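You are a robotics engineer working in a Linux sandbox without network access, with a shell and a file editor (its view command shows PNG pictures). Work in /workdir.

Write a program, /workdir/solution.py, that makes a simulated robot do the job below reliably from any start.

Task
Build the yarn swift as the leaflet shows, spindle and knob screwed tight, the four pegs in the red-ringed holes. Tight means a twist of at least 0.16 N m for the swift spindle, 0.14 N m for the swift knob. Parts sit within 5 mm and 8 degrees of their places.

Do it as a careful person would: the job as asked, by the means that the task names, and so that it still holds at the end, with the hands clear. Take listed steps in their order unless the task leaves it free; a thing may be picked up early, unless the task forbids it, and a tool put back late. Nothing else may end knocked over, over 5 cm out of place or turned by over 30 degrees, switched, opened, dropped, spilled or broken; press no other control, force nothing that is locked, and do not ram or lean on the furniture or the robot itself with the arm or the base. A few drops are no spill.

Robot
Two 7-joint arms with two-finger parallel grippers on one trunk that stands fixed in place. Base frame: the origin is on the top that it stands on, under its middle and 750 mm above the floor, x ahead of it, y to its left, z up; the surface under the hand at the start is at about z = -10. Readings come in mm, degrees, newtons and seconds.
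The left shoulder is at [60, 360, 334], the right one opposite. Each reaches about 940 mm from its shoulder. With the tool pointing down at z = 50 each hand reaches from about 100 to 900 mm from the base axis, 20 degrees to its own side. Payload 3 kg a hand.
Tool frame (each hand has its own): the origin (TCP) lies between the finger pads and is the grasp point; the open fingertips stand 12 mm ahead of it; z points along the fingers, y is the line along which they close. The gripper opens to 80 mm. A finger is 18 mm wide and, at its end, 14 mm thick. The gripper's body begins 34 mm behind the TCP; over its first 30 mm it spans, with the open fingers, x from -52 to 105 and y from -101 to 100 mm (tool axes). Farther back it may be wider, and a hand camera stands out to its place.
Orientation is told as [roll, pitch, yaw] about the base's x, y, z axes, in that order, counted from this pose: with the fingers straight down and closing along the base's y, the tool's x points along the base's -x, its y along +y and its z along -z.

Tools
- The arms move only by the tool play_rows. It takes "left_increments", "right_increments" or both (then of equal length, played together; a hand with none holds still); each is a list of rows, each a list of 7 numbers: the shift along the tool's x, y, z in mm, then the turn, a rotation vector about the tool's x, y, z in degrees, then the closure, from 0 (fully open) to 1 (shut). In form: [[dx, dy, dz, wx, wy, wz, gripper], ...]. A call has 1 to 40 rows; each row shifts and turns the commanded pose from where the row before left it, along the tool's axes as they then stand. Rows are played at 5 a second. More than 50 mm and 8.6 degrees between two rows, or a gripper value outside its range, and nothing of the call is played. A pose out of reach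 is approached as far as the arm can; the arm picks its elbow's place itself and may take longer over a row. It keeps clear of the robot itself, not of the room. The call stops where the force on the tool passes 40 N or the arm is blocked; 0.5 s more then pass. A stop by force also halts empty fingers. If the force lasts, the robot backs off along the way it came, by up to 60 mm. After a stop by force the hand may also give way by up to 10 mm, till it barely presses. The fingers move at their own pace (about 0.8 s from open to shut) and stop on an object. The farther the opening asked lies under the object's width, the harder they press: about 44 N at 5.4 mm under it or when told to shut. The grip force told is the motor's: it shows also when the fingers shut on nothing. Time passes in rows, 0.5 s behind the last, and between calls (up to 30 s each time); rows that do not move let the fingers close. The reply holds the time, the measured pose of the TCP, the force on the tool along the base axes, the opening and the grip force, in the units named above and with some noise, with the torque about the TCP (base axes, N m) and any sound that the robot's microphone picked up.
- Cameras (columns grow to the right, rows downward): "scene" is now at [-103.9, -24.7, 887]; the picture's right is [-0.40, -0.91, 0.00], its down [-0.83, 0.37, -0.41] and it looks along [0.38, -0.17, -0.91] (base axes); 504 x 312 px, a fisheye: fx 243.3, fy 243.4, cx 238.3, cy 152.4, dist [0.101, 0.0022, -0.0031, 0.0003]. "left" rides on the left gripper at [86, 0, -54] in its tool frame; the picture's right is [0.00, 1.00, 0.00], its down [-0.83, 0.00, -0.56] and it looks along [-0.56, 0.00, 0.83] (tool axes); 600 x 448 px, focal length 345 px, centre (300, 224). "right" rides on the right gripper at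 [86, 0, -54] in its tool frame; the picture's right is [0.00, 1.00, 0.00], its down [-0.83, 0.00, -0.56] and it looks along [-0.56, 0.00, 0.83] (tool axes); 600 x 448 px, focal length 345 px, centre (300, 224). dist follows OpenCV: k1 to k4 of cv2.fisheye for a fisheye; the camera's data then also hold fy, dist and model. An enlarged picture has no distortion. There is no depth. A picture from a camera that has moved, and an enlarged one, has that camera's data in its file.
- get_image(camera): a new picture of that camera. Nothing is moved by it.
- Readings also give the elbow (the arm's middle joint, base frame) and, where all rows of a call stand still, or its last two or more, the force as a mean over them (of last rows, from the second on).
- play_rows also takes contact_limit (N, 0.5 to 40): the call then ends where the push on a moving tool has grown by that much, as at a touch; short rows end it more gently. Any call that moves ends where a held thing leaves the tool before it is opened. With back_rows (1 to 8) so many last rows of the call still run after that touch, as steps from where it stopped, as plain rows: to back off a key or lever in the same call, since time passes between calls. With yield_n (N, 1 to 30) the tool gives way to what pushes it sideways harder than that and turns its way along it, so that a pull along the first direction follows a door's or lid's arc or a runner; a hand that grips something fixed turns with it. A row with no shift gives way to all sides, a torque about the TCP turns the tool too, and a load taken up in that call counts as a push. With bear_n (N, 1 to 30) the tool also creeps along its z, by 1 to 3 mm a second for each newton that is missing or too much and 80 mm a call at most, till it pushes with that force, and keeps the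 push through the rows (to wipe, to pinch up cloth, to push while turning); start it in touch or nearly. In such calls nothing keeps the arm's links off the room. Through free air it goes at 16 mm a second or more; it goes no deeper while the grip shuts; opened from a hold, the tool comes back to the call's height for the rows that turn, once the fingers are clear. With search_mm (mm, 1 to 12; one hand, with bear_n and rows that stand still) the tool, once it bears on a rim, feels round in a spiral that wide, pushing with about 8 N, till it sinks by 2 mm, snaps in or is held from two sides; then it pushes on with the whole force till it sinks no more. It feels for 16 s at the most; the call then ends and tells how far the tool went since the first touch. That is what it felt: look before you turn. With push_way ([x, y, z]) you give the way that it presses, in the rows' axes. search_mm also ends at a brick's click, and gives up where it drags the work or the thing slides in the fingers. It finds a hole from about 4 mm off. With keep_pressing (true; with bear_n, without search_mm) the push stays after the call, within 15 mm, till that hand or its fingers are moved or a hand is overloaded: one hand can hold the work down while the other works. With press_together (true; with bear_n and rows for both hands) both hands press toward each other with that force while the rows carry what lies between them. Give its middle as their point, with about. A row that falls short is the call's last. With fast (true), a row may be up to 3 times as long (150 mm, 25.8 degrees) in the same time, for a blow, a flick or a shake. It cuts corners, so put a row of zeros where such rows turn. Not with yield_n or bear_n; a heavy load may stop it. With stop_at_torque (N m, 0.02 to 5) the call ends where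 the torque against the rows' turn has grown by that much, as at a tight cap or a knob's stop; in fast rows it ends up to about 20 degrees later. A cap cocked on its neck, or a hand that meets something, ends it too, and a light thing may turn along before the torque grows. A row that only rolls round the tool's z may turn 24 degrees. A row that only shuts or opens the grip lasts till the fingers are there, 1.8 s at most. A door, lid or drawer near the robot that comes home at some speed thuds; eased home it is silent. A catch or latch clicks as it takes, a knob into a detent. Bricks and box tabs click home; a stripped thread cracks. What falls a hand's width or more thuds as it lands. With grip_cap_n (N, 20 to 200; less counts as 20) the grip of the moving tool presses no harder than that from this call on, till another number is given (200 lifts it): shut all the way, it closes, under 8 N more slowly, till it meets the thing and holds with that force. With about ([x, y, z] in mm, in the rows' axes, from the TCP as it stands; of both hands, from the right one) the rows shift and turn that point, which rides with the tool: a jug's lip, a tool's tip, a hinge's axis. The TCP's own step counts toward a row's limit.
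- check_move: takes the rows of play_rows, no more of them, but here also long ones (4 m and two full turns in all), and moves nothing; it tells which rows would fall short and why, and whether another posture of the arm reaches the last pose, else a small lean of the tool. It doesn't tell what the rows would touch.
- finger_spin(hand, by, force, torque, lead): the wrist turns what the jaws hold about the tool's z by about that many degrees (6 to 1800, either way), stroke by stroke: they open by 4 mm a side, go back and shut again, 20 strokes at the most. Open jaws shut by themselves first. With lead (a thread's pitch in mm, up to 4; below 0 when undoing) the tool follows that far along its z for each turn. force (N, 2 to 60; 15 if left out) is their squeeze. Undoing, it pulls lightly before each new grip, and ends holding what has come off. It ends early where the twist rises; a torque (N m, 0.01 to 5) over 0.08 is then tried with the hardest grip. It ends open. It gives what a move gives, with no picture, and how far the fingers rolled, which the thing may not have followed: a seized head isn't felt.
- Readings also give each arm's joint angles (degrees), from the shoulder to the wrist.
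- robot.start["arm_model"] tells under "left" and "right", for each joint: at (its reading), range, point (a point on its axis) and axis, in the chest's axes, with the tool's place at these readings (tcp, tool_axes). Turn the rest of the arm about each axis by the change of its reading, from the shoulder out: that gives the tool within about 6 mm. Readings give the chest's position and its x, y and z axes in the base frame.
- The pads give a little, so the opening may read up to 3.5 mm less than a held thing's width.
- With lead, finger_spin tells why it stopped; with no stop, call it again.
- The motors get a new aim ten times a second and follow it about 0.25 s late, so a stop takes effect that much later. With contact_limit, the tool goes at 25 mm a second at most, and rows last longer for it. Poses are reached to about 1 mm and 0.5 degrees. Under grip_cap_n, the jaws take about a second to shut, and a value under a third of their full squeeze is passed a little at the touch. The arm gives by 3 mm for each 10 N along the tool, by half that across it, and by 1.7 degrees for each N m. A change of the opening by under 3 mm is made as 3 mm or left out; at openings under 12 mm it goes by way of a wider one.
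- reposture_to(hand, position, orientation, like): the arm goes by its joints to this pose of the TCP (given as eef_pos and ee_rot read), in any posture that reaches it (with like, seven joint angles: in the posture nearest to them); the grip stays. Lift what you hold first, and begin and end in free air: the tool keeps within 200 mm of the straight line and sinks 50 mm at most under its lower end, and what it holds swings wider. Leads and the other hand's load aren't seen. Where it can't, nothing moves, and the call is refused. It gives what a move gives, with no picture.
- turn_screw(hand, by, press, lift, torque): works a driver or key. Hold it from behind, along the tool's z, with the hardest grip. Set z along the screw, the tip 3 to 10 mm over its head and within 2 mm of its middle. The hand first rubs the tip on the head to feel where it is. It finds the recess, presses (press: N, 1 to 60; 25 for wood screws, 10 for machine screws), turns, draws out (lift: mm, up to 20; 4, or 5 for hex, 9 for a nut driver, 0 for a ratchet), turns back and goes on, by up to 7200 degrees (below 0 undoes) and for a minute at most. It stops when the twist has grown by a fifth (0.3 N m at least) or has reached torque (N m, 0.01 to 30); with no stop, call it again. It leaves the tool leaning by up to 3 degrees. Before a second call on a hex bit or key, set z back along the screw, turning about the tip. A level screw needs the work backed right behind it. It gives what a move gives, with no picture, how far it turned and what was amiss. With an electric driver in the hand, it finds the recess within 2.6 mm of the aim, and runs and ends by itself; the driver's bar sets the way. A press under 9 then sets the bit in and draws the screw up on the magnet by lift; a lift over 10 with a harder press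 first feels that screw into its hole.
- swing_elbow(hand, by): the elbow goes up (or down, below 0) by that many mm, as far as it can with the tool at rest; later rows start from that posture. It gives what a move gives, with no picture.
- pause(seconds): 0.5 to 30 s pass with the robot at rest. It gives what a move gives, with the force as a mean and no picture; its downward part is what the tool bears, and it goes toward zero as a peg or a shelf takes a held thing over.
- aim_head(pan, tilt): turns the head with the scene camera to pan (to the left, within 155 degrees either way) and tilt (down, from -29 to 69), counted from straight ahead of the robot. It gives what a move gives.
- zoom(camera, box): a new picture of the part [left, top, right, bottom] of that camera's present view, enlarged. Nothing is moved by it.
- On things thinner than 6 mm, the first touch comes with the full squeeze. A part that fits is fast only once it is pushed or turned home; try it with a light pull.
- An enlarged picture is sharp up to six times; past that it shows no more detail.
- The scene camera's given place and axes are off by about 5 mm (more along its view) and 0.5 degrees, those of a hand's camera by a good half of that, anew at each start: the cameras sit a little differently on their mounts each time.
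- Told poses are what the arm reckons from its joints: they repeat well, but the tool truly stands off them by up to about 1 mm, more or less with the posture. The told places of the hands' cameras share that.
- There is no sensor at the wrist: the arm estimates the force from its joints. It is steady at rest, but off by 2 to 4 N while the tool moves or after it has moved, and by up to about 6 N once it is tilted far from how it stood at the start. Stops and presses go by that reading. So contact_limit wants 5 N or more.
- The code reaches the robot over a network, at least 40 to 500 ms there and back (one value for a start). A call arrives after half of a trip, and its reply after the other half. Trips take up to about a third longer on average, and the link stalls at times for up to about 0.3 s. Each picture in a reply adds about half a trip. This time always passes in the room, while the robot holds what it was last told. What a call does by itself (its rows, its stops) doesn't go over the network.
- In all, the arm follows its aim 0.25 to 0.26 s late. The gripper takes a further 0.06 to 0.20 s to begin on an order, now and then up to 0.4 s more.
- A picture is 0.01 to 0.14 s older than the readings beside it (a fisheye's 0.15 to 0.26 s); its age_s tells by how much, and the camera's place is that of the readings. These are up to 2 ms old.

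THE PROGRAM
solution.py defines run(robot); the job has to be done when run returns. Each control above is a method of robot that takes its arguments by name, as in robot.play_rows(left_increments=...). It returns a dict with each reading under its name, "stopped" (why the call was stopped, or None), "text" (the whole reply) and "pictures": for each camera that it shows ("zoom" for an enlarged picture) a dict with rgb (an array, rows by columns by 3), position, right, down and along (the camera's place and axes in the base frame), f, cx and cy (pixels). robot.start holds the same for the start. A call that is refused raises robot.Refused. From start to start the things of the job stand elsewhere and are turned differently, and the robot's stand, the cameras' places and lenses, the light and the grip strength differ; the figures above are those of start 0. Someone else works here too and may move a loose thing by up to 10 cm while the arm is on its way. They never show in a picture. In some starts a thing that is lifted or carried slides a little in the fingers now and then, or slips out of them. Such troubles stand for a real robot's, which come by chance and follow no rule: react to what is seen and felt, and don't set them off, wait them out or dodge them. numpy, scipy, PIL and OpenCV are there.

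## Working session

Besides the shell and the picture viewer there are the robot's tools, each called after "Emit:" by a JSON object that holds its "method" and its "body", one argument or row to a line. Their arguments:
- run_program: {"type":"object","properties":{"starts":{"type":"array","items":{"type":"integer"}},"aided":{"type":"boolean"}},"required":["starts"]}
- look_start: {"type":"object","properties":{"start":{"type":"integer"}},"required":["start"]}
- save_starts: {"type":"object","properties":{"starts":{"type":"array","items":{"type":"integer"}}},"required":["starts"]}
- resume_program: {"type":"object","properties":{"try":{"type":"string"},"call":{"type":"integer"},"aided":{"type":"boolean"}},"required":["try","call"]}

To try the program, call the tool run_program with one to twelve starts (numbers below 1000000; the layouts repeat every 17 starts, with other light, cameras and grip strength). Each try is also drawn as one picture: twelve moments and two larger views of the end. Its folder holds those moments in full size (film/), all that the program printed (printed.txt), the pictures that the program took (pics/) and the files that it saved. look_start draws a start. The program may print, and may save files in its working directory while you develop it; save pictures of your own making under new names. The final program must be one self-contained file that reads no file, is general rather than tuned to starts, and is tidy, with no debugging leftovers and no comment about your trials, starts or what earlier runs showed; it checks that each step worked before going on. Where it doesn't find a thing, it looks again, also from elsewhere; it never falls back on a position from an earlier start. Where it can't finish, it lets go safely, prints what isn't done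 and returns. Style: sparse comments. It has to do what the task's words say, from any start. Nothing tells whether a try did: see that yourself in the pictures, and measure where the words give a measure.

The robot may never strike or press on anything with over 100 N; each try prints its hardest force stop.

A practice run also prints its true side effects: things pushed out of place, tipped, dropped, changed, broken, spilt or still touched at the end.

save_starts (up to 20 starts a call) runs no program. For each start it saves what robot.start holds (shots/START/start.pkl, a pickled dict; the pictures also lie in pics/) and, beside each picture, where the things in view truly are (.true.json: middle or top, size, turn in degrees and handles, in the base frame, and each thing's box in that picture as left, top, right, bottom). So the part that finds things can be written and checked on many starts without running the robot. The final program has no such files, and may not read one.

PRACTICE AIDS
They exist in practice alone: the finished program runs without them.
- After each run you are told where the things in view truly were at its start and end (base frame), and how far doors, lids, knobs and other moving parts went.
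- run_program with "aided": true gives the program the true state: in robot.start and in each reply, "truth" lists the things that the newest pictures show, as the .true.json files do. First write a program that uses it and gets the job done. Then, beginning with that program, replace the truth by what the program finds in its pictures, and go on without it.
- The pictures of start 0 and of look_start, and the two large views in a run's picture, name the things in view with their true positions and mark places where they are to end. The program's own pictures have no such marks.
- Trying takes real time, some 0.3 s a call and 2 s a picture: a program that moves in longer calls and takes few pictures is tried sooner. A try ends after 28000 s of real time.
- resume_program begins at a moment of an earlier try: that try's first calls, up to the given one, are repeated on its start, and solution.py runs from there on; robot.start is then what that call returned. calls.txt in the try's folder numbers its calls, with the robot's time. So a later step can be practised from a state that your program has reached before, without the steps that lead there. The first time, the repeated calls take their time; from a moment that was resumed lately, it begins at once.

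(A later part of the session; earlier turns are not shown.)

View /tmp/m0.png

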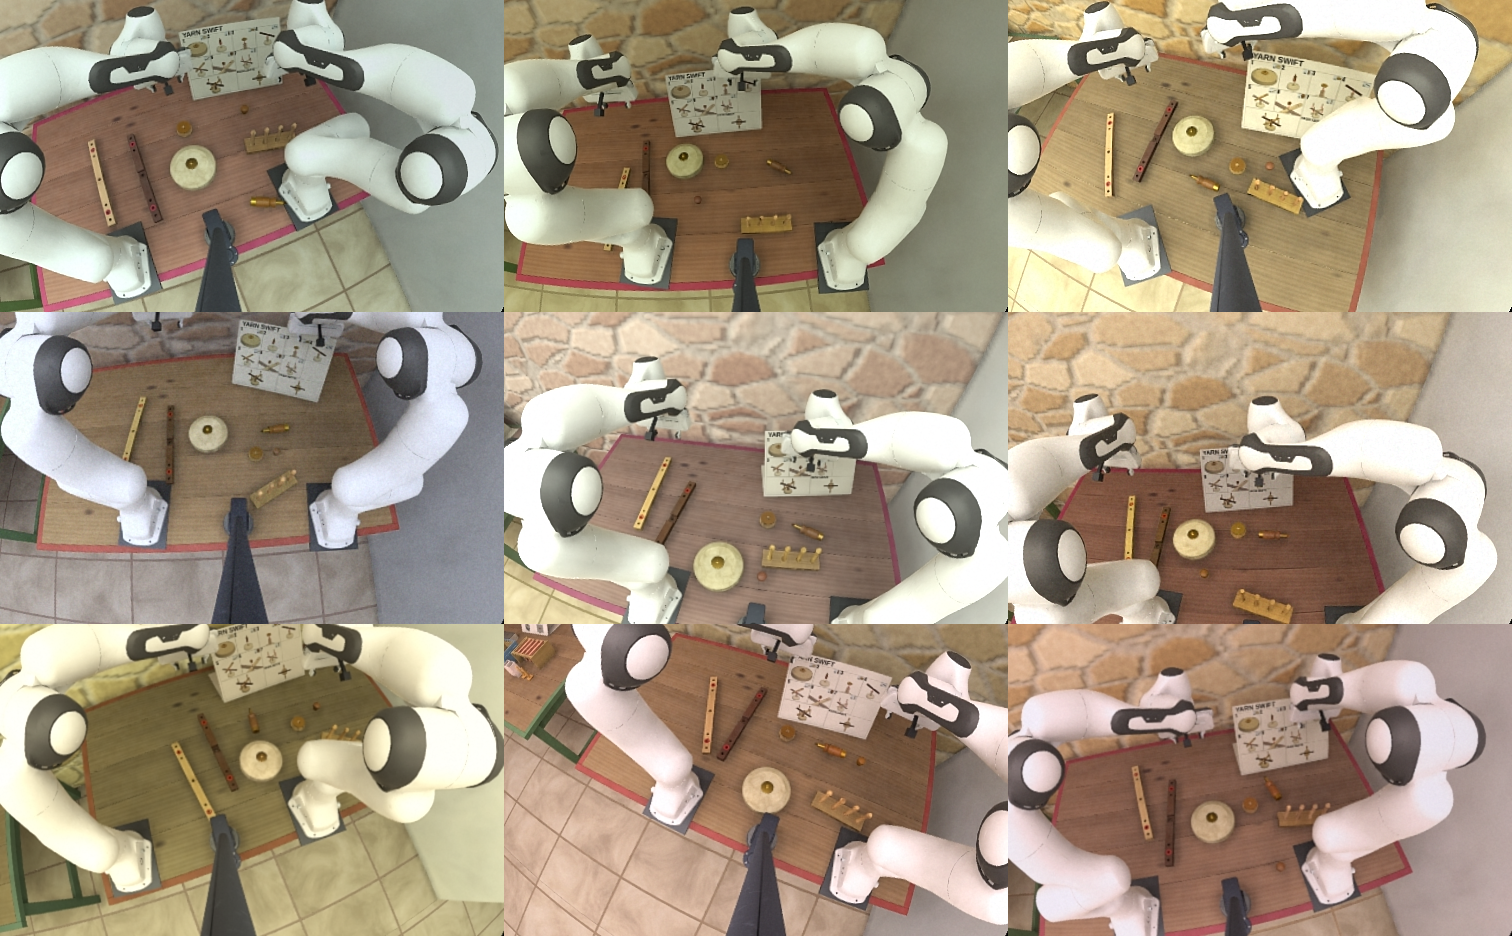

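View /tmp/m1.png

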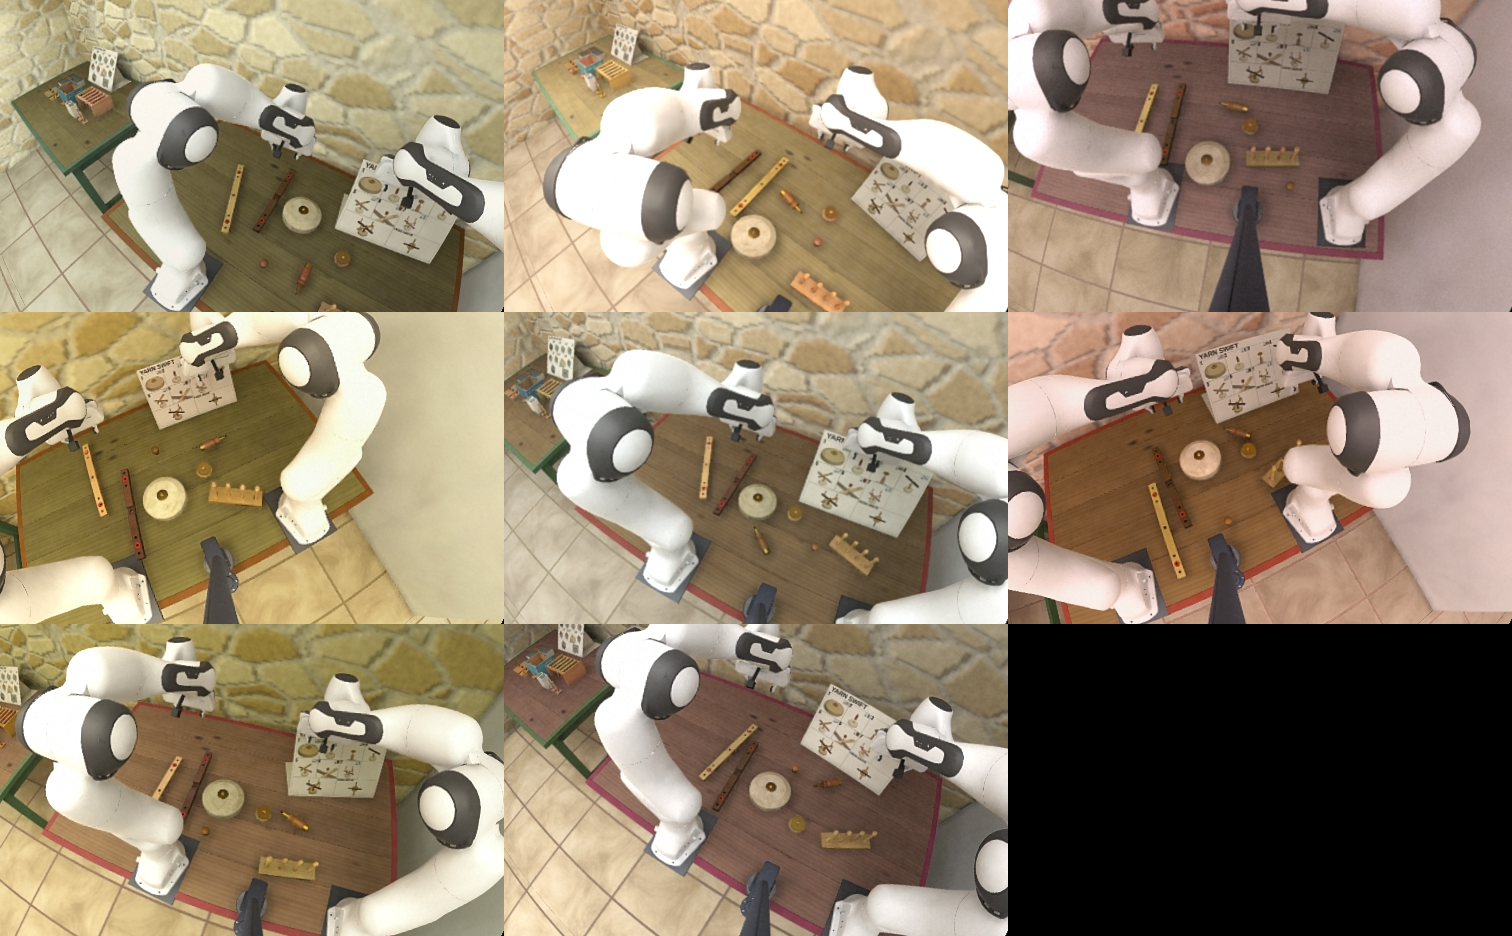

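```bash
cd /workdir; cat > solution.py <<'EOF'
import numpy as np, os, sys
from PIL import Image
def run(robot):
    print(os.getcwd(), os.listdir('.'), os.path.exists('/workdir'), sys.version, os.cpu_count())
    print([m for m in dir(robot)])
    T={t['name']:t for t in robot.start['truth']} if isinstance(robot.start.get('truth'),list) else None
    print(robot.start.get('truth'))
    r=robot.aim_head(pan=-12,tilt=45)
    print(r['text']); print(r.keys()); print(r['pictures'].keys())
    r=robot.play_rows(left_increments=[[0,20,0,0,0,0,0]]*10,right_increments=[[15,-30,0,0,0,0,0]]*10)
    print(r['text']); print(r.keys()); print(r['pictures'].keys())
    r=robot.get_image(camera='scene')
    print(r['text']); print(r.keys())
    b=[t for t in r['truth'] if t['name']=='leaflet'][0]
    print(b)
    b=b['box']
    if isinstance(b,dict): b=b['scene']
    r=robot.zoom(camera='scene',box=b)
    print(r['text'],{k:v for k,v in r['pictures']['zoom'].items() if k!='rgb'},r['pictures']['zoom']['rgb'].shape)
    l,t,rr,bb=b
    mx=(l+rr)//2; my=(t+bb)//2
    for bx in ([l,t,mx+5,my+5],[mx-5,t,rr,my+5],[l,my-5,mx+5,bb],[mx-5,my-5,rr,bb]):
        robot.zoom(camera='scene',box=bx)
EOF
```

```text
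(no output)
```

Emit:
{"method": "run_program", "body": {
  "starts": [11],
  "aided": true
}}

```text
start 11: the program crashed; ended at 5 s after 3 calls; force stops 0; side effects: none; picture: runs/002_start11/film.png
truly, at the start (base frame, mm): limestone swift foot middle [168.0, 168.0, 33.0], turned 80.0 degrees; brass washer middle [340.0, 24.0, 24.0], turned -97.0 degrees; dark swift arm middle [334.0, 345.0, 9.0], turned 0.0 degrees; pale swift arm middle [320.0, 481.0, 9.0], turned 177.0 degrees; skein peg middle [203.0, 0.0, 61.0], turned -84.0 degrees; skein peg middle [208.0, -50.0, 61.0], turned -84.0 degrees; skein peg middle [213.0, -101.0, 61.0], turned -84.0 degrees; skein peg middle [218.0, -151.0, 61.0], turned -84.0 degrees; swift spindle middle [428.0, 103.0, 16.0], turned -100.0 degrees; swift knob middle [108.0, -147.0, 16.0], turned -132.0 degrees; leaflet middle [655.0, -86.0, 141.0], turned -91.0 degrees; washer block middle [340.0, 24.0, 14.0], turned -97.0 degrees
truly, at the end (base frame, mm): limestone swift foot middle [168.0, 168.0, 33.0], turned 80.0 degrees; brass washer middle [340.0, 24.0, 24.0], turned -97.0 degrees; dark swift arm middle [334.0, 345.0, 9.0], turned 0.0 degrees; pale swift arm middle [320.0, 481.0, 9.0], turned 177.0 degrees; skein peg middle [203.0, 0.0, 61.0], turned -84.0 degrees; skein peg middle [208.0, -50.0, 61.0], turned -84.0 degrees; skein peg middle [213.0, -101.0, 61.0], turned -84.0 degrees; skein peg middle [218.0, -151.0, 61.0], turned -84.0 degrees; swift spindle middle [428.0, 103.0, 16.0], turned -100.0 degrees; swift knob middle [108.0, -147.0, 16.0], turned -132.0 degrees; leaflet middle [655.0, -86.0, 141.0], turned -91.0 degrees; peg block middle [211.0, -76.0, 8.0], turned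 -84.0 degrees
3.7, -1.0, 66.5, 39.2]
right_elbow: [168.0, -278.8, 631.1]
chest position: [0.1, 0.0, 333.9]
chest axes: [[1.0, 0.0, 0.0], [0.0, 1.0, 0.0], [0.0, 0.0, 1.0]]
head pan, tilt: [-11.9, 45.0]
dict_keys(['stopped', 'text', 'time', 'left_eef_pos', 'left_ee_rot', 'left_wrist_force', 'left_torque', 'left_finger_gap', 'left_gripper_force', 'left_joint angles', 'left_elbow', 'right_eef_pos', 'right_ee_rot', 'right_wrist_force', 'right_torque', 'right_finger_gap', 'right_gripper_force', 'right_joint angles', 'right_elbow', 'chest position', 'chest axes', 'head pan, tilt', 'truth', 'pictures'])
dict_keys([])
time: 4.2
left_eef_pos: [504.1, 640.2, 269.3]
left_ee_rot: [0.0, 0.0, -0.1]
left_wrist_force: [-1.2, 0.1, 0.0]
left_torque: [0.1, -0.31, -0.11]
left_finger_gap: 80.0
left_gripper_force: 0.1
left_joint angles: [-20.9, 0.4, -11.4, 127.9, 0.1, 51.7, -32.4]
left_elbow: [131.9, 405.0, 649.0]
right_eef_pos: [385.2, -281.0, 346.1]
right_ee_rot: [0.0, -0.1, 0.0]
right_wrist_force: [-0.6, 1.3, -1.0]
right_torque: [0.1, -0.1, 0.04]
right_finger_gap: 80.0
right_gripper_force: 0.0
right_joint angles: [22.5, -40.2, -7.9, 153.1, -5.5, 66.8, 18.6]
right_elbow: [-67.0, -424.0, 627.9]
left joints allow a turn about the tool's z of: [170.0, -150.0]
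right joints allow a turn about the tool's z of: [140.0, -280.0]
chest position: [0.1, 0.0, 333.9]
chest axes: [[1.0, -0.0001, 0.0], [0.0001, 1.0, 0.0], [0.0, 0.0, 1.0]]
head pan, tilt: [-11.9, 45.0]
dict_keys(['stopped', 'text', 'time', 'left_eef_pos', 'left_ee_rot', 'left_wrist_force', 'left_torque', 'left_finger_gap', 'left_gripper_force', 'left_joint angles', 'left_elbow', 'right_eef_pos', 'right_ee_rot', 'right_wrist_force', 'right_torque', 'right_finger_gap', 'right_gripper_force', 'right_joint angles', 'right_elbow', "left joints allow a turn about the tool's z of", "right joints allow a turn about the tool's z of", 'chest position', 'chest axes', 'head pan, tilt', 'truth', 'pictures'])
dict_keys([])
taken
dict_keys(['stopped', 'text', 'taken', 'truth', 'pictures'])
{'name': 'leaflet', 'centre': [655.0, -86.0, 141.0], 'size': [454.0, 208.0, 287.0], 'yaw': -91.0, 'tilt': 0, 'foot_top_z': [-2.0, 284.0]}
Traceback (most recent call last):
  File "solution.py", line 16, in run
    b=b['box']
      ~^^^^^^^
KeyError: 'box'
```

```bash
cd /workdir; ls -R runs/002_start11; head -c 3000 runs/002_start11/printed.txt; cat runs/002_start11/calls.txt
```

```text
runs/002_start11:
calls.txt
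film
film.png
pics
printed.txt
solution.py

runs/002_start11/film:
00_0s.png
01_0s.png
02_0s.png
03_4s.png
04_4s.png
05_4s.png
06_4s.png
07_4s.png
08_4s.png
09_5s.png
10_5s.png
11_5s.png

runs/002_start11/pics:
000_left.json
000_left.png
000_right.json
000_right.png
000_scene.json
000_scene.png
003_scene.json
003_scene.png
/workdir/runs/002_start11 ['.link', 'solution.py', 'printed.txt', 'pics'] True 3.13.15 (main, Aug  5 2026, 12:25:43) [GCC 15.3.0] 2
['Refused', '__class__', '__copy__', '__deepcopy__', '__delattr__', '__dict__', '__dir__', '__doc__', '__eq__', '__firstlineno__', '__format__', '__ge__', '__getattr__', '__getattribute__', '__getstate__', '__gt__', '__hash__', '__init__', '__init_subclass__', '__le__', '__lt__', '__module__', '__ne__', '__new__', '__reduce__', '__reduce_ex__', '__repr__', '__setattr__', '__sizeof__', '__static_attributes__', '__str__', '__subclasshook__', '__weakref__', '_answer', '_n', 'start']
[{'name': 'limestone swift foot', 'centre': [168.0, 168.0, 33.0], 'size': [171.0, 171.0, 70.0], 'yaw': 80.0, 'tilt': 0, 'foot_top_z': [-2.0, 68.0]}, {'name': 'brass washer', 'centre': [340.0, 24.0, 24.0], 'size': [56.0, 56.0, 4.0], 'yaw': -97.0, 'tilt': 0, 'foot_top_z': [22.0, 26.0]}, {'name': 'dark swift arm', 'centre': [334.0, 345.0, 9.0], 'size': [383.0, 30.0, 22.0], 'yaw': 0.0, 'tilt': 0, 'foot_top_z': [-2.0, 20.0]}, {'name': 'pale swift arm', 'centre': [320.0, 481.0, 9.0], 'size': [383.0, 30.0, 22.0], 'yaw': 177.0, 'tilt': 0, 'foot_top_z': [-2.0, 20.0]}, {'name': 'skein peg', 'centre': [203.0, 0.0, 61.0], 'size': [19.0, 19.0, 117.0], 'yaw': -84.0, 'tilt': 0, 'foot_top_z': [3.0, 119.0]}, {'name': 'skein peg', 'centre': [208.0, -50.0, 61.0], 'size': [19.0, 19.0, 117.0], 'yaw': -84.0, 'tilt': 0, 'foot_top_z': [3.0, 119.0]}, {'name': 'skein peg',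 'centre': [213.0, -101.0, 61.0], 'size': [19.0, 19.0, 117.0], 'yaw': -84.0, 'tilt': 0, 'foot_top_z': [3.0, 119.0]}, {'name': 'skein peg', 'centre': [218.0, -151.0, 61.0], 'size': [19.0, 19.0, 117.0], 'yaw': -84.0, 'tilt': 0, 'foot_top_z': [3.0, 119.0]}, {'name': 'swift spindle', 'centre': [428.0, 103.0, 16.0], 'size': [36.0, 36.0, 126.0], 'yaw': -100.0, 'tilt': 90, 'foot_top_z': [-2.0, 34.0]}, {'name': 'swift knob', 'centre': [108.0, -147.0, 16.0], 'size': [32.0, 32.0, 36.0], 'yaw': -132.0, 'tilt': 0, 'foot_top_z': [-2.0, 34.0]}, {'name': 'leaflet', 'centre': [655.0, -86.0, 141.0], 'size': [454.0, 208.0, 287.0], 'yaw': -91.0, 'tilt': 0, 'foot_top_z': [-2.0, 284.0]}, {'name': 'washer block', 'centre': [340.0, 24.0, 14.0], 'size': [64.0, 64.0, 32.0], 'yaw': -97.0, 'tilt': 0, 'foot_top_z': [-2.0, 30.0]}]
time: 1.4
left_eef_pos: [503.9, 440.3, 269.2]
left_ee_rot: [0.0, 0.0, -0.1]
left_wrist_force: [0.0, 0.0, 0.1]
left_torque: [0.0, -0.01, 0.0]
left_finger_gap: 80.0
left_gripper_force: 0.1
left_joint angles: [-11.5, -11.8, 1.3, 141.9, 0.3, 49.9, -10.5]
left_elbow: [76.1, 361.1, 660.0]
right_eef_pos: [535.6, 19.1, 346.7]
right_ee_rot: [0.0, 0.0, 0.0]
right_wrist_force: [0.0, 0.0, 0.0]
right_torque: [0.0, -0.01, -0.01]
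right_finger_gap: 80.0
right_gripper_force: 0.1
right_joint angles: [33.7, 9.8, 5.2, 103.7, -1.0, 66.5, 39.2]
right_elbow: [168.0, -278.8, 631.1]
chest position: [0.1, 0.0, 333.9]
chest axes: [[1.0, 0.0, 0.0], [0.0, 1.0, 0.0], [0.0, 0.0, 1.0]]
head pan, tilt: [-11.9, 45.0]
dict_keys(['stopp1 1.4 s aim_head
2 4.2 s play_rows
3 4.5 s get_image
```

View /workdir/runs/002_start11/film.png

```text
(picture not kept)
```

```bash
mkdir -p /workdir/dev; cd /workdir; cat > dev/lib.py <<'EOF'
import numpy as np, cv2
from scipy.spatial.transform import Rotation as Rot
R0=np.diag([-1.,1.,-1.])
def rpy(r,p,y): return Rot.from_euler('xyz',[r,p,y],degrees=True).as_matrix()@R0
def to_rpy(R): return Rot.from_matrix(R@R0).as_euler('xyz',degrees=True)
class Bot:
    def __init__(s,robot):
        s.r=robot; s.last=robot.start; s.grip={'left':0.,'right':0.}
        for h in s.grip: s.grip[h]=float(np.clip(1-s.last[h+'_finger_gap']/80,0,1))
    def call(s,name,**k):
        r=getattr(s.r,name)(**k)
        if 'left_eef_pos' in r: s.last=r
        return r
    def pos(s,h): return np.array(s.last[h+'_eef_pos'],float)
    def rot(s,h): return rpy(*s.last[h+'_ee_rot'])
    def rows(s,p0,Ra,p1,Rb,g,step=40,ang=8,n=None):
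        rv=Rot.from_matrix(Ra.T@Rb).as_rotvec(degrees=True)
        d=np.array(p1,float)-p0
        if n is None: n=max(1,int(np.ceil(max(np.linalg.norm(d)/step,np.linalg.norm(rv)/ang))))
        out=[];R=Ra
        for i in range(n):
            out.append([*map(float,R.T@d/n),*map(float,rv/n),float(g)])
            R=R@Rot.from_rotvec(rv/n,degrees=True).as_matrix()
        return out
    def move(s,h,p=None,R=None,g=None,step=40,ang=8,**k):
        p0,Ra=s.pos(h),s.rot(h)
        if p is None:p=p0
        if R is None:R=Ra
        if g is not None: s.grip[h]=g
        rows=s.rows(p0,Ra,p,R,s.grip[h],step,ang)
        while rows:
            r=s.call('play_rows',**{h+'_increments':rows[:40]},**k); rows=rows[40:]
            if r['stopped']: break
        print('move',h,np.round(p,1),'->',s.pos(h),r[h+'_ee_rot'],r['stopped'],'F',r[h+'_wrist_force'],'gap',r[h+'_finger_gap'])
        return r
def project(pic,P):
    d=np.asarray(P,float)-pic['position']
    x,y,z=d@pic['right'],d@pic['down'],d@pic['along']
    if pic.get('model')=='fisheye':
        r=np.hypot(x,y); th=np.arctan2(r,z); k=pic['dist']
        td=th*(1+k[0]*th**2+k[1]*th**4+k[2]*th**6+k[3]*th**8)
        sc=td/np.maximum(r,1e-9)
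        return np.stack([pic['cx']+pic['f']*x*sc,pic['cy']+pic['fy']*y*sc],-1)
    return np.stack([pic['cx']+pic['f']*x/z,pic['cy']+pic['f']*y/z],-1)
CAM=np.array([86.,0,-54]); ALONG=np.array([-.5615,0,.8275])
def look_pose(target,dist,yaw=0,pitch=0):
    R=rpy(0,pitch,yaw)
    return np.array(target,float)-R@ALONG*dist-R@CAM,R
EOF
cat > solution.py <<'EOF'
import sys; sys.path.insert(0,'/workdir/dev')
from lib import *
def run(robot):
    b=Bot(robot)
    T={t['name']:t for t in robot.start['truth']}
    def shot(h,P,half):
        pic=b.call('get_image',camera=h)['pictures'][h]
        u,v=project(pic,P)
        r=b.call('zoom',camera=h,box=[int(u-half),int(v-half*.75),int(u+half),int(v+half*.75)])
        z=r['pictures']['zoom']; print(r['text'],z['rgb'].shape,z['f'],z['cx'],z['cy'])
    b.move('left',[450,560,300])
    b.move('right',[380,-86,330],rpy(0,-10,0))
    b.call('get_image',camera='right')
    for bx in ([100,30,300,180],[300,30,500,180],[100,150,300,300],[300,150,500,300]): b.call('zoom',camera='right',box=bx)
    b.move('right',[380,-86,330],rpy(0,-25,0))
    b.call('get_image',camera='right')
    for bx in ([100,30,300,180],[300,30,500,180],[100,150,300,300],[300,150,500,300]): b.call('zoom',camera='right',box=bx)
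EOF
```

```text
(no output)
```

Emit:
{"method": "run_program", "body": {
  "starts": [11],
  "aided": true
}}

```text
start 11: the program ran to its end; ended at 7 s after 13 calls; force stops 0; side effects: none; picture: runs/003_start11/film.png
truly, at the start (base frame, mm): limestone swift foot middle [168.0, 168.0, 33.0], turned 80.0 degrees; brass washer middle [340.0, 24.0, 24.0], turned -97.0 degrees; dark swift arm middle [334.0, 345.0, 9.0], turned 0.0 degrees; pale swift arm middle [320.0, 481.0, 9.0], turned 177.0 degrees; skein peg middle [203.0, 0.0, 61.0], turned -84.0 degrees; skein peg middle [208.0, -50.0, 61.0], turned -84.0 degrees; skein peg middle [213.0, -101.0, 61.0], turned -84.0 degrees; skein peg middle [218.0, -151.0, 61.0], turned -84.0 degrees; swift spindle middle [428.0, 103.0, 16.0], turned -100.0 degrees; swift knob middle [108.0, -147.0, 16.0], turned -132.0 degrees; leaflet middle [655.0, -86.0, 141.0], turned -91.0 degrees; washer block middle [340.0, 24.0, 14.0], turned -97.0 degrees
truly, at the end (base frame, mm): limestone swift foot middle [168.0, 168.0, 33.0], turned 80.0 degrees; brass washer middle [340.0, 24.0, 24.0], turned -97.0 degrees; dark swift arm middle [334.0, 345.0, 9.0], turned 0.0 degrees; pale swift arm middle [320.0, 481.0, 9.0], turned 177.0 degrees; skein peg middle [203.0, 0.0, 61.0], turned -84.0 degrees; skein peg middle [208.0, -50.0, 61.0], turned -84.0 degrees; skein peg middle [213.0, -101.0, 61.0], turned -84.0 degrees; skein peg middle [218.0, -151.0, 61.0], turned -84.0 degrees; swift spindle middle [428.0, 103.0, 16.0], turned -100.0 degrees; swift knob middle [108.0, -147.0, 16.0], turned -132.0 degrees; washer block middle [340.0, 24.0, 14.0], turned -97.0 degrees; leaflet middle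 [655.0, -86.0, 141.0], turned -91.0 degrees; peg block middle [211.0, -76.0, 8.0], turned -84.0 degrees
move left [450 560 300] -> [450.1 560.  300.2] [0.0, 0.0, 0.0] None F [1.5, -2.2, 0.7] gap 80.0
move right [380 -86 330] -> [379. -87. 330.] [0.1, -10.4, -0.1] None F [1.4, 0.2, -2.0] gap 80.0
move right [380 -86 330] -> [381.  -85.7 330.1] [0.0, -24.7, -0.2] None F [-1.7, -0.1, -1.0] gap 80.0
```

```bash
cd /workdir; ls runs/003_start11/pics; python3 -c "
from PIL import Image
import glob
fs=sorted(glob.glob('runs/003_start11/pics/*.png'))[3:]
for f in fs: print(f,Image.open(f).size)
for k in range(2):
    g=fs[k*5:k*5+5]
    ims=[Image.open(f).rotate(180) for f in g]
    w,h=ims[1].size
    W=Image.new('RGB',(2*w,2*h))
    for j,im in enumerate(ims[1:][::-1]): W.paste(im,((j%2)*w,(j//2)*h))
    W.save(f'/tmp/m{k}.png')
"
```

```text
000_left.json
000_left.png
000_right.json
000_right.png
000_scene.json
000_scene.png
003_right.json
003_right.png
004_zoom.json
004_zoom.png
005_zoom.json
005_zoom.png
006_zoom.json
006_zoom.png
007_zoom.json
007_zoom.png
010_right.json
010_right.png
011_zoom.json
011_zoom.png
012_zoom.json
012_zoom.png
013_zoom.json
013_zoom.png
014_zoom.json
014_zoom.png
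runs/003_start11/pics/003_right.png (600, 448)
runs/003_start11/pics/004_zoom.png (600, 448)
runs/003_start11/pics/005_zoom.png (600, 448)
runs/003_start11/pics/006_zoom.png (600, 448)
runs/003_start11/pics/007_zoom.png (600, 448)
runs/003_start11/pics/010_right.png (600, 448)
runs/003_start11/pics/011_zoom.png (600, 448)
runs/003_start11/pics/012_zoom.png (600, 448)
runs/003_start11/pics/013_zoom.png (600, 448)
runs/003_start11/pics/014_zoom.png (600, 448)
```

View /tmp/m1.png

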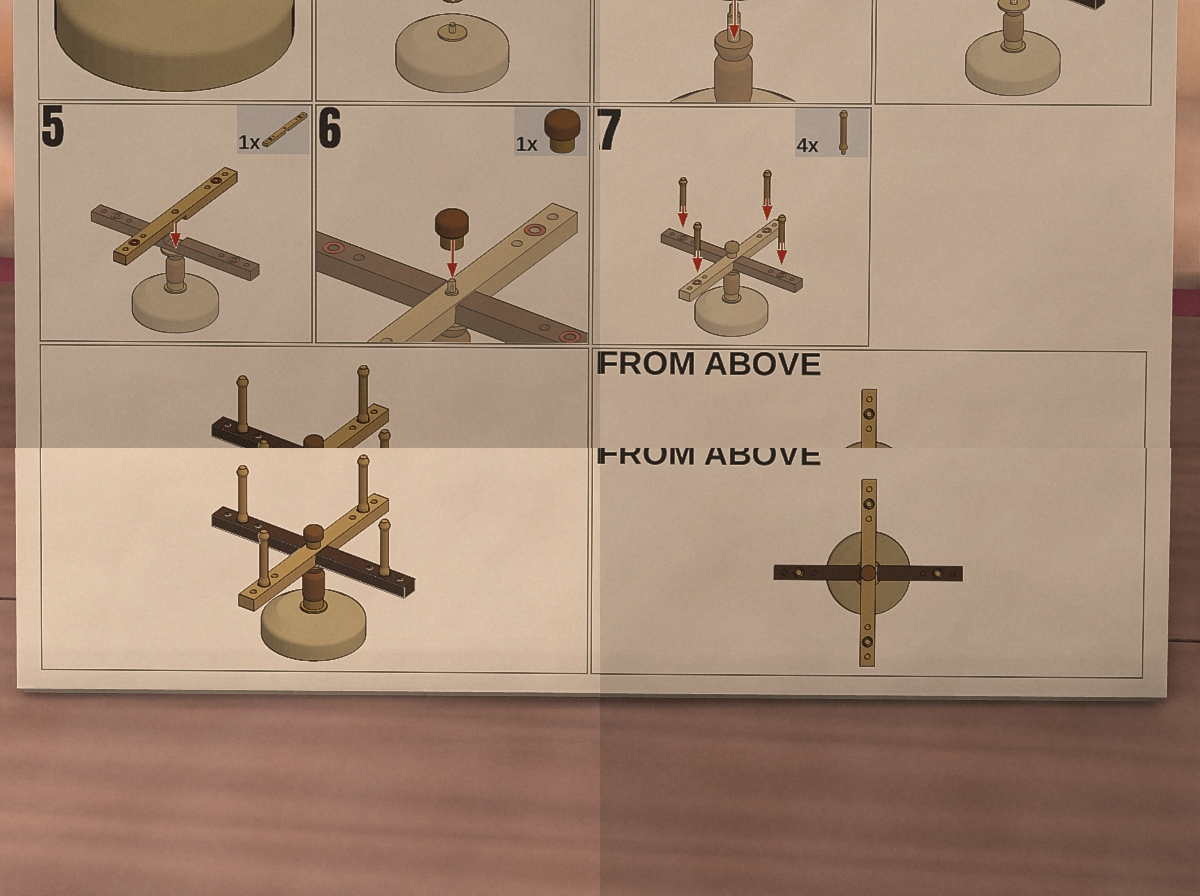

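```bash
cd /workdir; cat > solution.py <<'EOF'
import sys; sys.path.insert(0,'/workdir/dev')
from lib import *
def run(robot):
    b=Bot(robot)
    T={t['name']:t for t in robot.start['truth']}
    def shot(h,P,half):
        pic=b.call('get_image',camera=h)['pictures'][h]
        u,v=project(pic,P)
        r=b.call('zoom',camera=h,box=[int(u-half),int(v-half*.75),int(u+half),int(v+half*.75)])
        z=r['pictures']['zoom']; print(r['text'],z['rgb'].shape,z['f'],z['cx'],z['cy'])
    b.move('left',[450,560,300])
    b.move('right',[380,-86,380],rpy(0,-38,0))
    b.call('get_image',camera='right')
    for bx in ([140,110,300,230],[290,110,450,230]): b.call('zoom',camera='right',box=bx)
    def view(h,P,dist,yaw,pitch,half):
        p,R=look_pose(P,dist,yaw,pitch)
        b.move(h,p,R); shot(h,P,half)
    view('right',T['swift spindle']['centre'],280,0,20,100)
    view('right',T['brass washer']['centre'],280,0,0,60)
    view('right',[210,-76,60],330,0,0,140)
    view('right',T['swift knob']['centre'],300,-90,0,50)
    b.move('right',[380,-300,330],rpy(0,0,0))
    view('left',[168,168,60],280,0,20,120)
    view('left',[334,345,10],280,70,0,120)
    view('left',[320,481,10],280,70,0,120)
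    view('left',[334,400,10],380,70,20,200)
EOF
```

```text
(no output)
```

Emit:
{"method": "run_program", "body": {
  "starts": [11],
  "aided": true
}}

```text
start 11: the program ran to its end; ended at 33 s after 30 calls; force stops 0; side effects: none; picture: runs/004_start11/film.png
truly, at the start (base frame, mm): limestone swift foot middle [168.0, 168.0, 33.0], turned 80.0 degrees; brass washer middle [340.0, 24.0, 24.0], turned -97.0 degrees; dark swift arm middle [334.0, 345.0, 9.0], turned 0.0 degrees; pale swift arm middle [320.0, 481.0, 9.0], turned 177.0 degrees; skein peg middle [203.0, 0.0, 61.0], turned -84.0 degrees; skein peg middle [208.0, -50.0, 61.0], turned -84.0 degrees; skein peg middle [213.0, -101.0, 61.0], turned -84.0 degrees; skein peg middle [218.0, -151.0, 61.0], turned -84.0 degrees; swift spindle middle [428.0, 103.0, 16.0], turned -100.0 degrees; swift knob middle [108.0, -147.0, 16.0], turned -132.0 degrees; leaflet middle [655.0, -86.0, 141.0], turned -91.0 degrees; washer block middle [340.0, 24.0, 14.0], turned -97.0 degrees
truly, at the end (base frame, mm): limestone swift foot middle [168.0, 168.0, 33.0], turned 80.0 degrees; brass washer middle [340.0, 24.0, 24.0], turned -97.0 degrees; dark swift arm middle [334.0, 345.0, 9.0], turned 0.0 degrees; pale swift arm middle [320.0, 481.0, 9.0], turned 177.0 degrees; skein peg middle [203.0, 0.0, 61.0], turned -84.0 degrees; skein peg middle [208.0, -50.0, 61.0], turned -84.0 degrees; skein peg middle [213.0, -101.0, 61.0], turned -84.0 degrees; skein peg middle [218.0, -151.0, 61.0], turned -84.0 degrees; swift spindle middle [428.0, 103.0, 16.0], turned -100.0 degrees; swift knob middle [108.0, -147.0, 16.0], turned -132.0 degrees; washer block middle [340.0, 24.0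, 14.0], turned -97.0 degrees; leaflet middle [655.0, -86.0, 141.0], turned -91.0 degrees; peg block middle [211.0, -76.0, 8.0], turned -84.0 degrees
move left [450 560 300] -> [451.2 558.9 300. ] [0.0, 0.0, 0.0] None F [0.3, -1.0, 1.0] gap 80.0
move right [380 -86 380] -> [380.7 -85.1 380.8] [0.0, -37.9, -0.1] None F [-1.5, 0.1, -1.4] gap 80.0
move right [421.9 103.  207.3] -> [421.3 102.  207.1] [0.0, 19.7, 0.2] None F [1.5, 1.3, 0.1] gap 80.0
2.99 times; it has an f, cx and cy of its own (448, 600, 3) 1029.2 294.0 230.0
move right [268.8  24.  201.7] -> [268.6  24.2 202.4] [0.2, 0.1, -0.3] None F [-0.3, 0.4, 1.0] gap 80.0
4.98 times; it has an f, cx and cy of its own (448, 600, 3) 1715.4 300.0 229.0
move right [110.7 -76.  279.1] -> [110.9 -76.4 279.1] [0.2, -0.2, 0.1] None F [-0.1, -0.1, 0.3] gap 80.0
2.13 times; it has an f, cx and cy of its own (448, 600, 3) 735.2 300.0 228.3
move right [108.  -64.6 210.2] -> [108.1 -64.9 211. ] [-0.2, -0.5, -89.7] None F [0.2, 1.1, -2.2] gap 80.0
5.97 times; it has an f, cx and cy of its own (448, 600, 3) 2058.5 294.0 250.9
move right [ 380 -300  330] -> [ 380.8 -298.8  328.9] [0.0, 0.0, 0.2] None F [-0.4, 0.7, -1.9] gap 80.0
move left [161.9 168.  251.3] -> [161.1 169.3 251.1] [0.2, 19.8, 0.2] None F [1.4, -1.9, 0.5] gap 80.0
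2.49 times; it has an f, cx and cy of its own (448, 600, 3) 857.7 305.0 226.5
move left [309.6 278.1 187.7] -> [310.2 276.7 186.8] [0.0, 0.4, 69.7] None F [0.1, -2.0, 1.0] gap 80.0
2.49 times; it has an f, cx and cy of its own (448, 600, 3) 857.7 295.0 221.5
move left [295.6 414.1 187.7] -> [307.4 306.2 186.7] [0.1, -0.1, 70.0] None F [0.3, -1.7, -0.1] gap 80.0
2.49 times; it has an f, cx and cy of its own (448, 600, 3) 857.7 180.5 22.4
move left [323.5 371.2 298.3] -> [307.2 313.  196.7] [0.2, 1.7, 70.0] None F [0.5, -1.4, -1.3] gap 80.0
1.49 times; it has an f, cx and cy of its own (448, 600, 3) 514.6 294.0 197.1
```

```bash
cd /workdir; cat > dev/mont.py <<'EOF'
import sys,glob
from PIL import Image, ImageDraw
def mont(fs,out,cols=2,rot=False,scale=1.0):
    ims=[Image.open(f).convert('RGB') for f in fs]
    if rot: ims=[i.rotate(180) for i in ims]
    if scale!=1: ims=[i.resize((int(i.width*scale),int(i.height*scale)),Image.LANCZOS) for i in ims]
    w=max(i.width for i in ims);h=max(i.height for i in ims)
    W=Image.new('RGB',(cols*w,((len(ims)+cols-1)//cols)*h))
    for j,im in enumerate(ims):
        ImageDraw.Draw(im).text((3,3),fs[j].split('/')[-1],fill=(255,255,0))
        W.paste(im,((j%cols)*w,(j//cols)*h))
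    W.save(out)
if __name__=='__main__':
    out,cols,rot,scale=sys.argv[1],int(sys.argv[2]),int(sys.argv[3]),float(sys.argv[4])
    mont(sys.argv[5:],out,cols,rot,scale)
EOF
d=$(ls -d runs/*|tail -1); z=($d/pics/*zoom.png); python3 dev/mont.py /tmp/m0.png 2 1 1 ${z[1]} ${z[0]} ${z[@]:2:4}; python3 dev/mont.py /tmp/m1.png 2 1 1 ${z[@]:6}
```

```text
(no output)
```

View /tmp/m0.png

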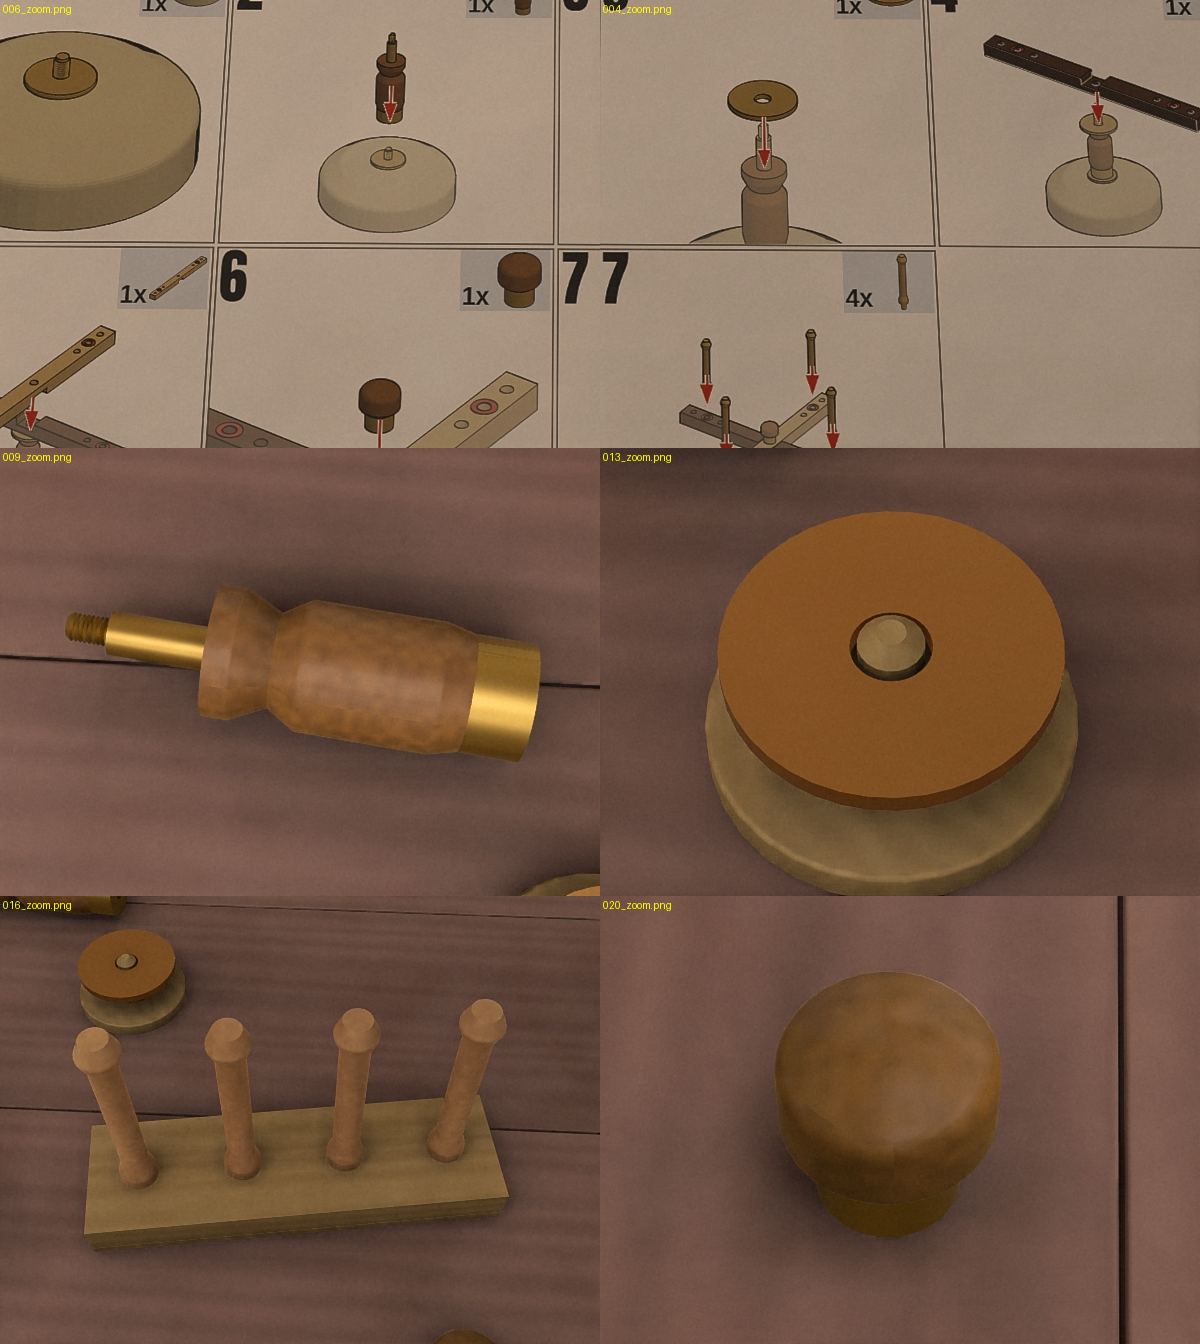

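View /tmp/m1.png

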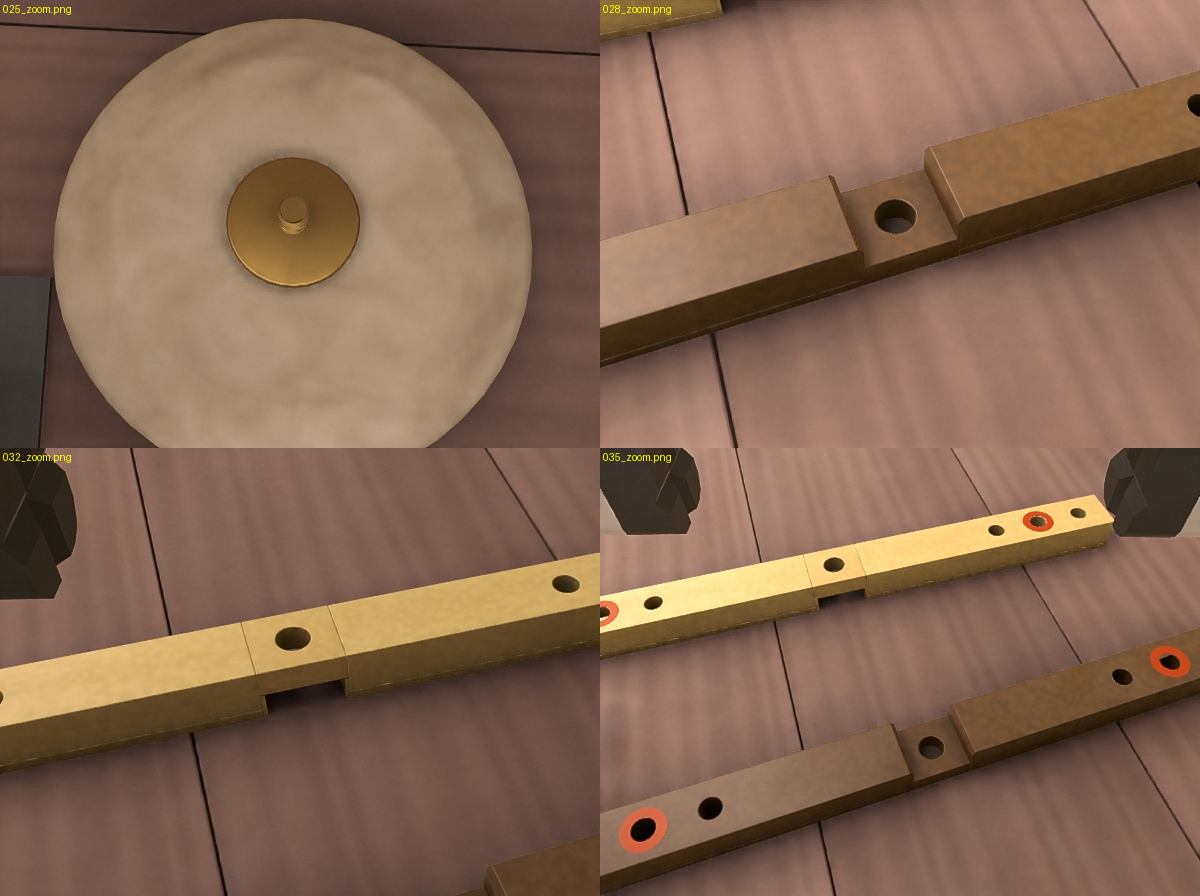

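```bash
cd /workdir; cat > solution.py <<'EOF'
import sys; sys.path.insert(0,'/workdir/dev')
from lib import *
def short(r): 
    return '\n'.join(l for l in r['text'].split('\n') if not l.startswith(('left_','right_','chest','head')))
def run(robot):
    b=Bot(robot)
    T={t['name']:t for t in robot.start['truth']}
    def shot(h,P,half):
        pic=b.call('get_image',camera=h)['pictures'][h]
        u,v=project(pic,P)
        r=b.call('zoom',camera=h,box=[int(u-half),int(v-half*.75),int(u+half),int(v+half*.75)])
    def chk(h,p,R):
        rows=b.rows(b.pos(h),b.rot(h),p,R,0,n=1)
        r=b.call('check_move',**{h+'_increments':rows}); print('CHECK',p,{k:v for k,v in r.items() if k not in('truth',)})
    b.move('left',[309.6,278.1,187.7],rpy(0,0,70))
    print(b.last['left_joint angles'])
    chk('left',[295.6,414.1,187.7],rpy(0,0,70))
    r=b.move('left',[295.6,414.1,187.7],rpy(0,0,70)); print(r['text'])
    chk('left',[395.6,414.1,187.7],rpy(0,0,70))
    chk('left',[1395.6,414.1,187.7],rpy(0,0,70))
    b.move('left',[380,330,300],rpy(0,0,0))
    b.move('right',[380,-80,300],rpy(0,0,0))
    r=b.call('reposture_to',hand='left',position=[380,250,330],orientation=[0,-45,-90]); print(r['text'])
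    b.call('get_image',camera='left')
    b.move('right',[380,-80,300],rpy(0,0,90))
    b.call('get_image',camera='left')
    b.move('right',[380,-80,300],rpy(0,0,90),g=1)
    b.call('get_image',camera='left')
    b.call('get_image',camera='right')
    print(b.last['text'])
EOF
```

```text
(no output)
```

Emit:
{"method": "run_program", "body": {
  "starts": [11],
  "aided": true
}}

```text
start 11: the program ran to its end; ended at 17 s after 14 calls; force stops 0; side effects: none; picture: runs/005_start11/film.png
truly, at the start (base frame, mm): limestone swift foot middle [168.0, 168.0, 33.0], turned 80.0 degrees; brass washer middle [340.0, 24.0, 24.0], turned -97.0 degrees; dark swift arm middle [334.0, 345.0, 9.0], turned 0.0 degrees; pale swift arm middle [320.0, 481.0, 9.0], turned 177.0 degrees; skein peg middle [203.0, 0.0, 61.0], turned -84.0 degrees; skein peg middle [208.0, -50.0, 61.0], turned -84.0 degrees; skein peg middle [213.0, -101.0, 61.0], turned -84.0 degrees; skein peg middle [218.0, -151.0, 61.0], turned -84.0 degrees; swift spindle middle [428.0, 103.0, 16.0], turned -100.0 degrees; swift knob middle [108.0, -147.0, 16.0], turned -132.0 degrees; leaflet middle [655.0, -86.0, 141.0], turned -91.0 degrees; washer block middle [340.0, 24.0, 14.0], turned -97.0 degrees
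truly, at the end (base frame, mm): limestone swift foot middle [168.0, 168.0, 33.0], turned 80.0 degrees; brass washer middle [340.0, 24.0, 24.0], turned -97.0 degrees; dark swift arm middle [334.0, 345.0, 9.0], turned 0.0 degrees; pale swift arm middle [320.0, 481.0, 9.0], turned 177.0 degrees; skein peg middle [203.0, 0.0, 61.0], turned -84.0 degrees; skein peg middle [208.0, -50.0, 61.0], turned -84.0 degrees; skein peg middle [213.0, -101.0, 61.0], turned -84.0 degrees; skein peg middle [218.0, -151.0, 61.0], turned -84.0 degrees; swift spindle middle [428.0, 103.0, 16.0], turned -100.0 degrees; swift knob middle [108.0, -147.0, 16.0], turned -132.0 degrees; washer block middle [340.0, 24.0, 14.0], turned -97.0 degrees; peg block middle [211.0, -76.0, 8.0], turned -84.0 degrees; leaflet middle [655.0, -86.0, 141.0], turned -91.0 degrees
the arm reaches the last pose)", 'left hand would fall short': "row 1 (row 1: the arm would meet the robot's body; short by 130.0 mm and 0.0 degrees; another posture of the arm reaches the last pose)", 'pictures': {}}
CHECK [1395.6, 414.1, 187.7] {'stopped': None, 'text': "left hand would fall short: row 1 (row 1: the arm would meet the robot's body; short by 1083.0 mm and 0.0 degrees; no clear posture reaches the last pose from here)", 'left hand would fall short': "row 1 (row 1: the arm would meet the robot's body; short by 1083.0 mm and 0.0 degrees; no clear posture reaches the last pose from here)", 'pictures': {}}
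move left [380 330 300] -> [316.5 307.1 200.8] [0.1, 0.3, 61.3] None F [-1.0, -1.5, -0.6] gap 80.0
move right [380 -80 300] -> [379.6 -79.9 300.1] [0.1, -0.1, 0.0] None F [0.0, -0.4, -0.2] gap 80.0
time: 11.4
left_eef_pos: [379.9, 250.0, 330.4]
left_ee_rot: [-0.1, -45.1, -89.8]
left_wrist_force: [-1.8, -1.8, -0.2]
left_torque: [0.03, -0.37, 0.02]
left_finger_gap: 80.0
left_gripper_force: 0.0
left_joint angles: [3.7, -38.5, -5.5, 160.1, 46.1, 67.1, -112.6]
left_elbow: [-71.1, 377.0, 633.0]
right_eef_pos: [380.2, -79.7, 300.0]
right_ee_rot: [0.0, 0.0, 0.0]
right_wrist_force: [0.2, 0.1, -0.3]
right_torque: [0.17, 0.09, 0.03]
right_finger_gap: 80.0
right_gripper_force: 0.0
right_joint angles: [34.3, -19.1, 6.7, 143.9, 2.7, 55.0, 39.1]
right_elbow: [33.0, -367.1, 658.8]
chest position: [0.1, 0.0, 333.9]
chest axes: [[1.0, 0.0, 0.0], [0.0, 1.0, 0.0], [0.0, 0.0, 1.0]]
head pan, tilt: [5.4, 68.8]
move right [380 -80 300] -> [380.3 -79.8 299.7] [0.0, 0.1, 90.4] None F [-0.2, -0.7, -0.8] gap 80.0
move right [380 -80 300] -> [380.2 -79.7 300.5] [0.0, 0.0, 89.7] None F [0.0, -0.8, 0.9] gap 0.0
time: 16.6
left_eef_pos: [379.8, 250.0, 330.5]
left_ee_rot: [-0.1, -45.0, -89.7]
left_wrist_force: [-1.8, -1.9, -0.1]
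left_torque: [0.05, -0.37, 0.02]
left_finger_gap: 80.0
left_gripper_force: 0.0
left_joint angles: [3.7, -38.5, -5.5, 160.1, 46.1, 67.1, -112.5]
left_elbow: [-71.9, 376.0, 632.1]
right_eef_pos: [380.2, -79.7, 300.5]
right_ee_rot: [0.0, 0.0, 89.7]
right_wrist_force: [0.0, -0.8, 0.9]
right_torque: [0.31, 0.17, -0.02]
right_finger_gap: 0.0
right_gripper_force: 27.0
right_joint angles: [45.5, -19.0, -4.2, 143.8, -1.7, 55.2, -47.2]
right_elbow: [47.0, -382.1, 660.1]
right joints allow a turn about the tool's z of: [210.0, -200.0]
chest position: [0.1, 0.0, 333.9]
chest axes: [[1.0, 0.0, 0.0], [0.0, 1.0, 0.0], [0.0, 0.0, 1.0]]
head pan, tilt: [5.4, 68.8]
```

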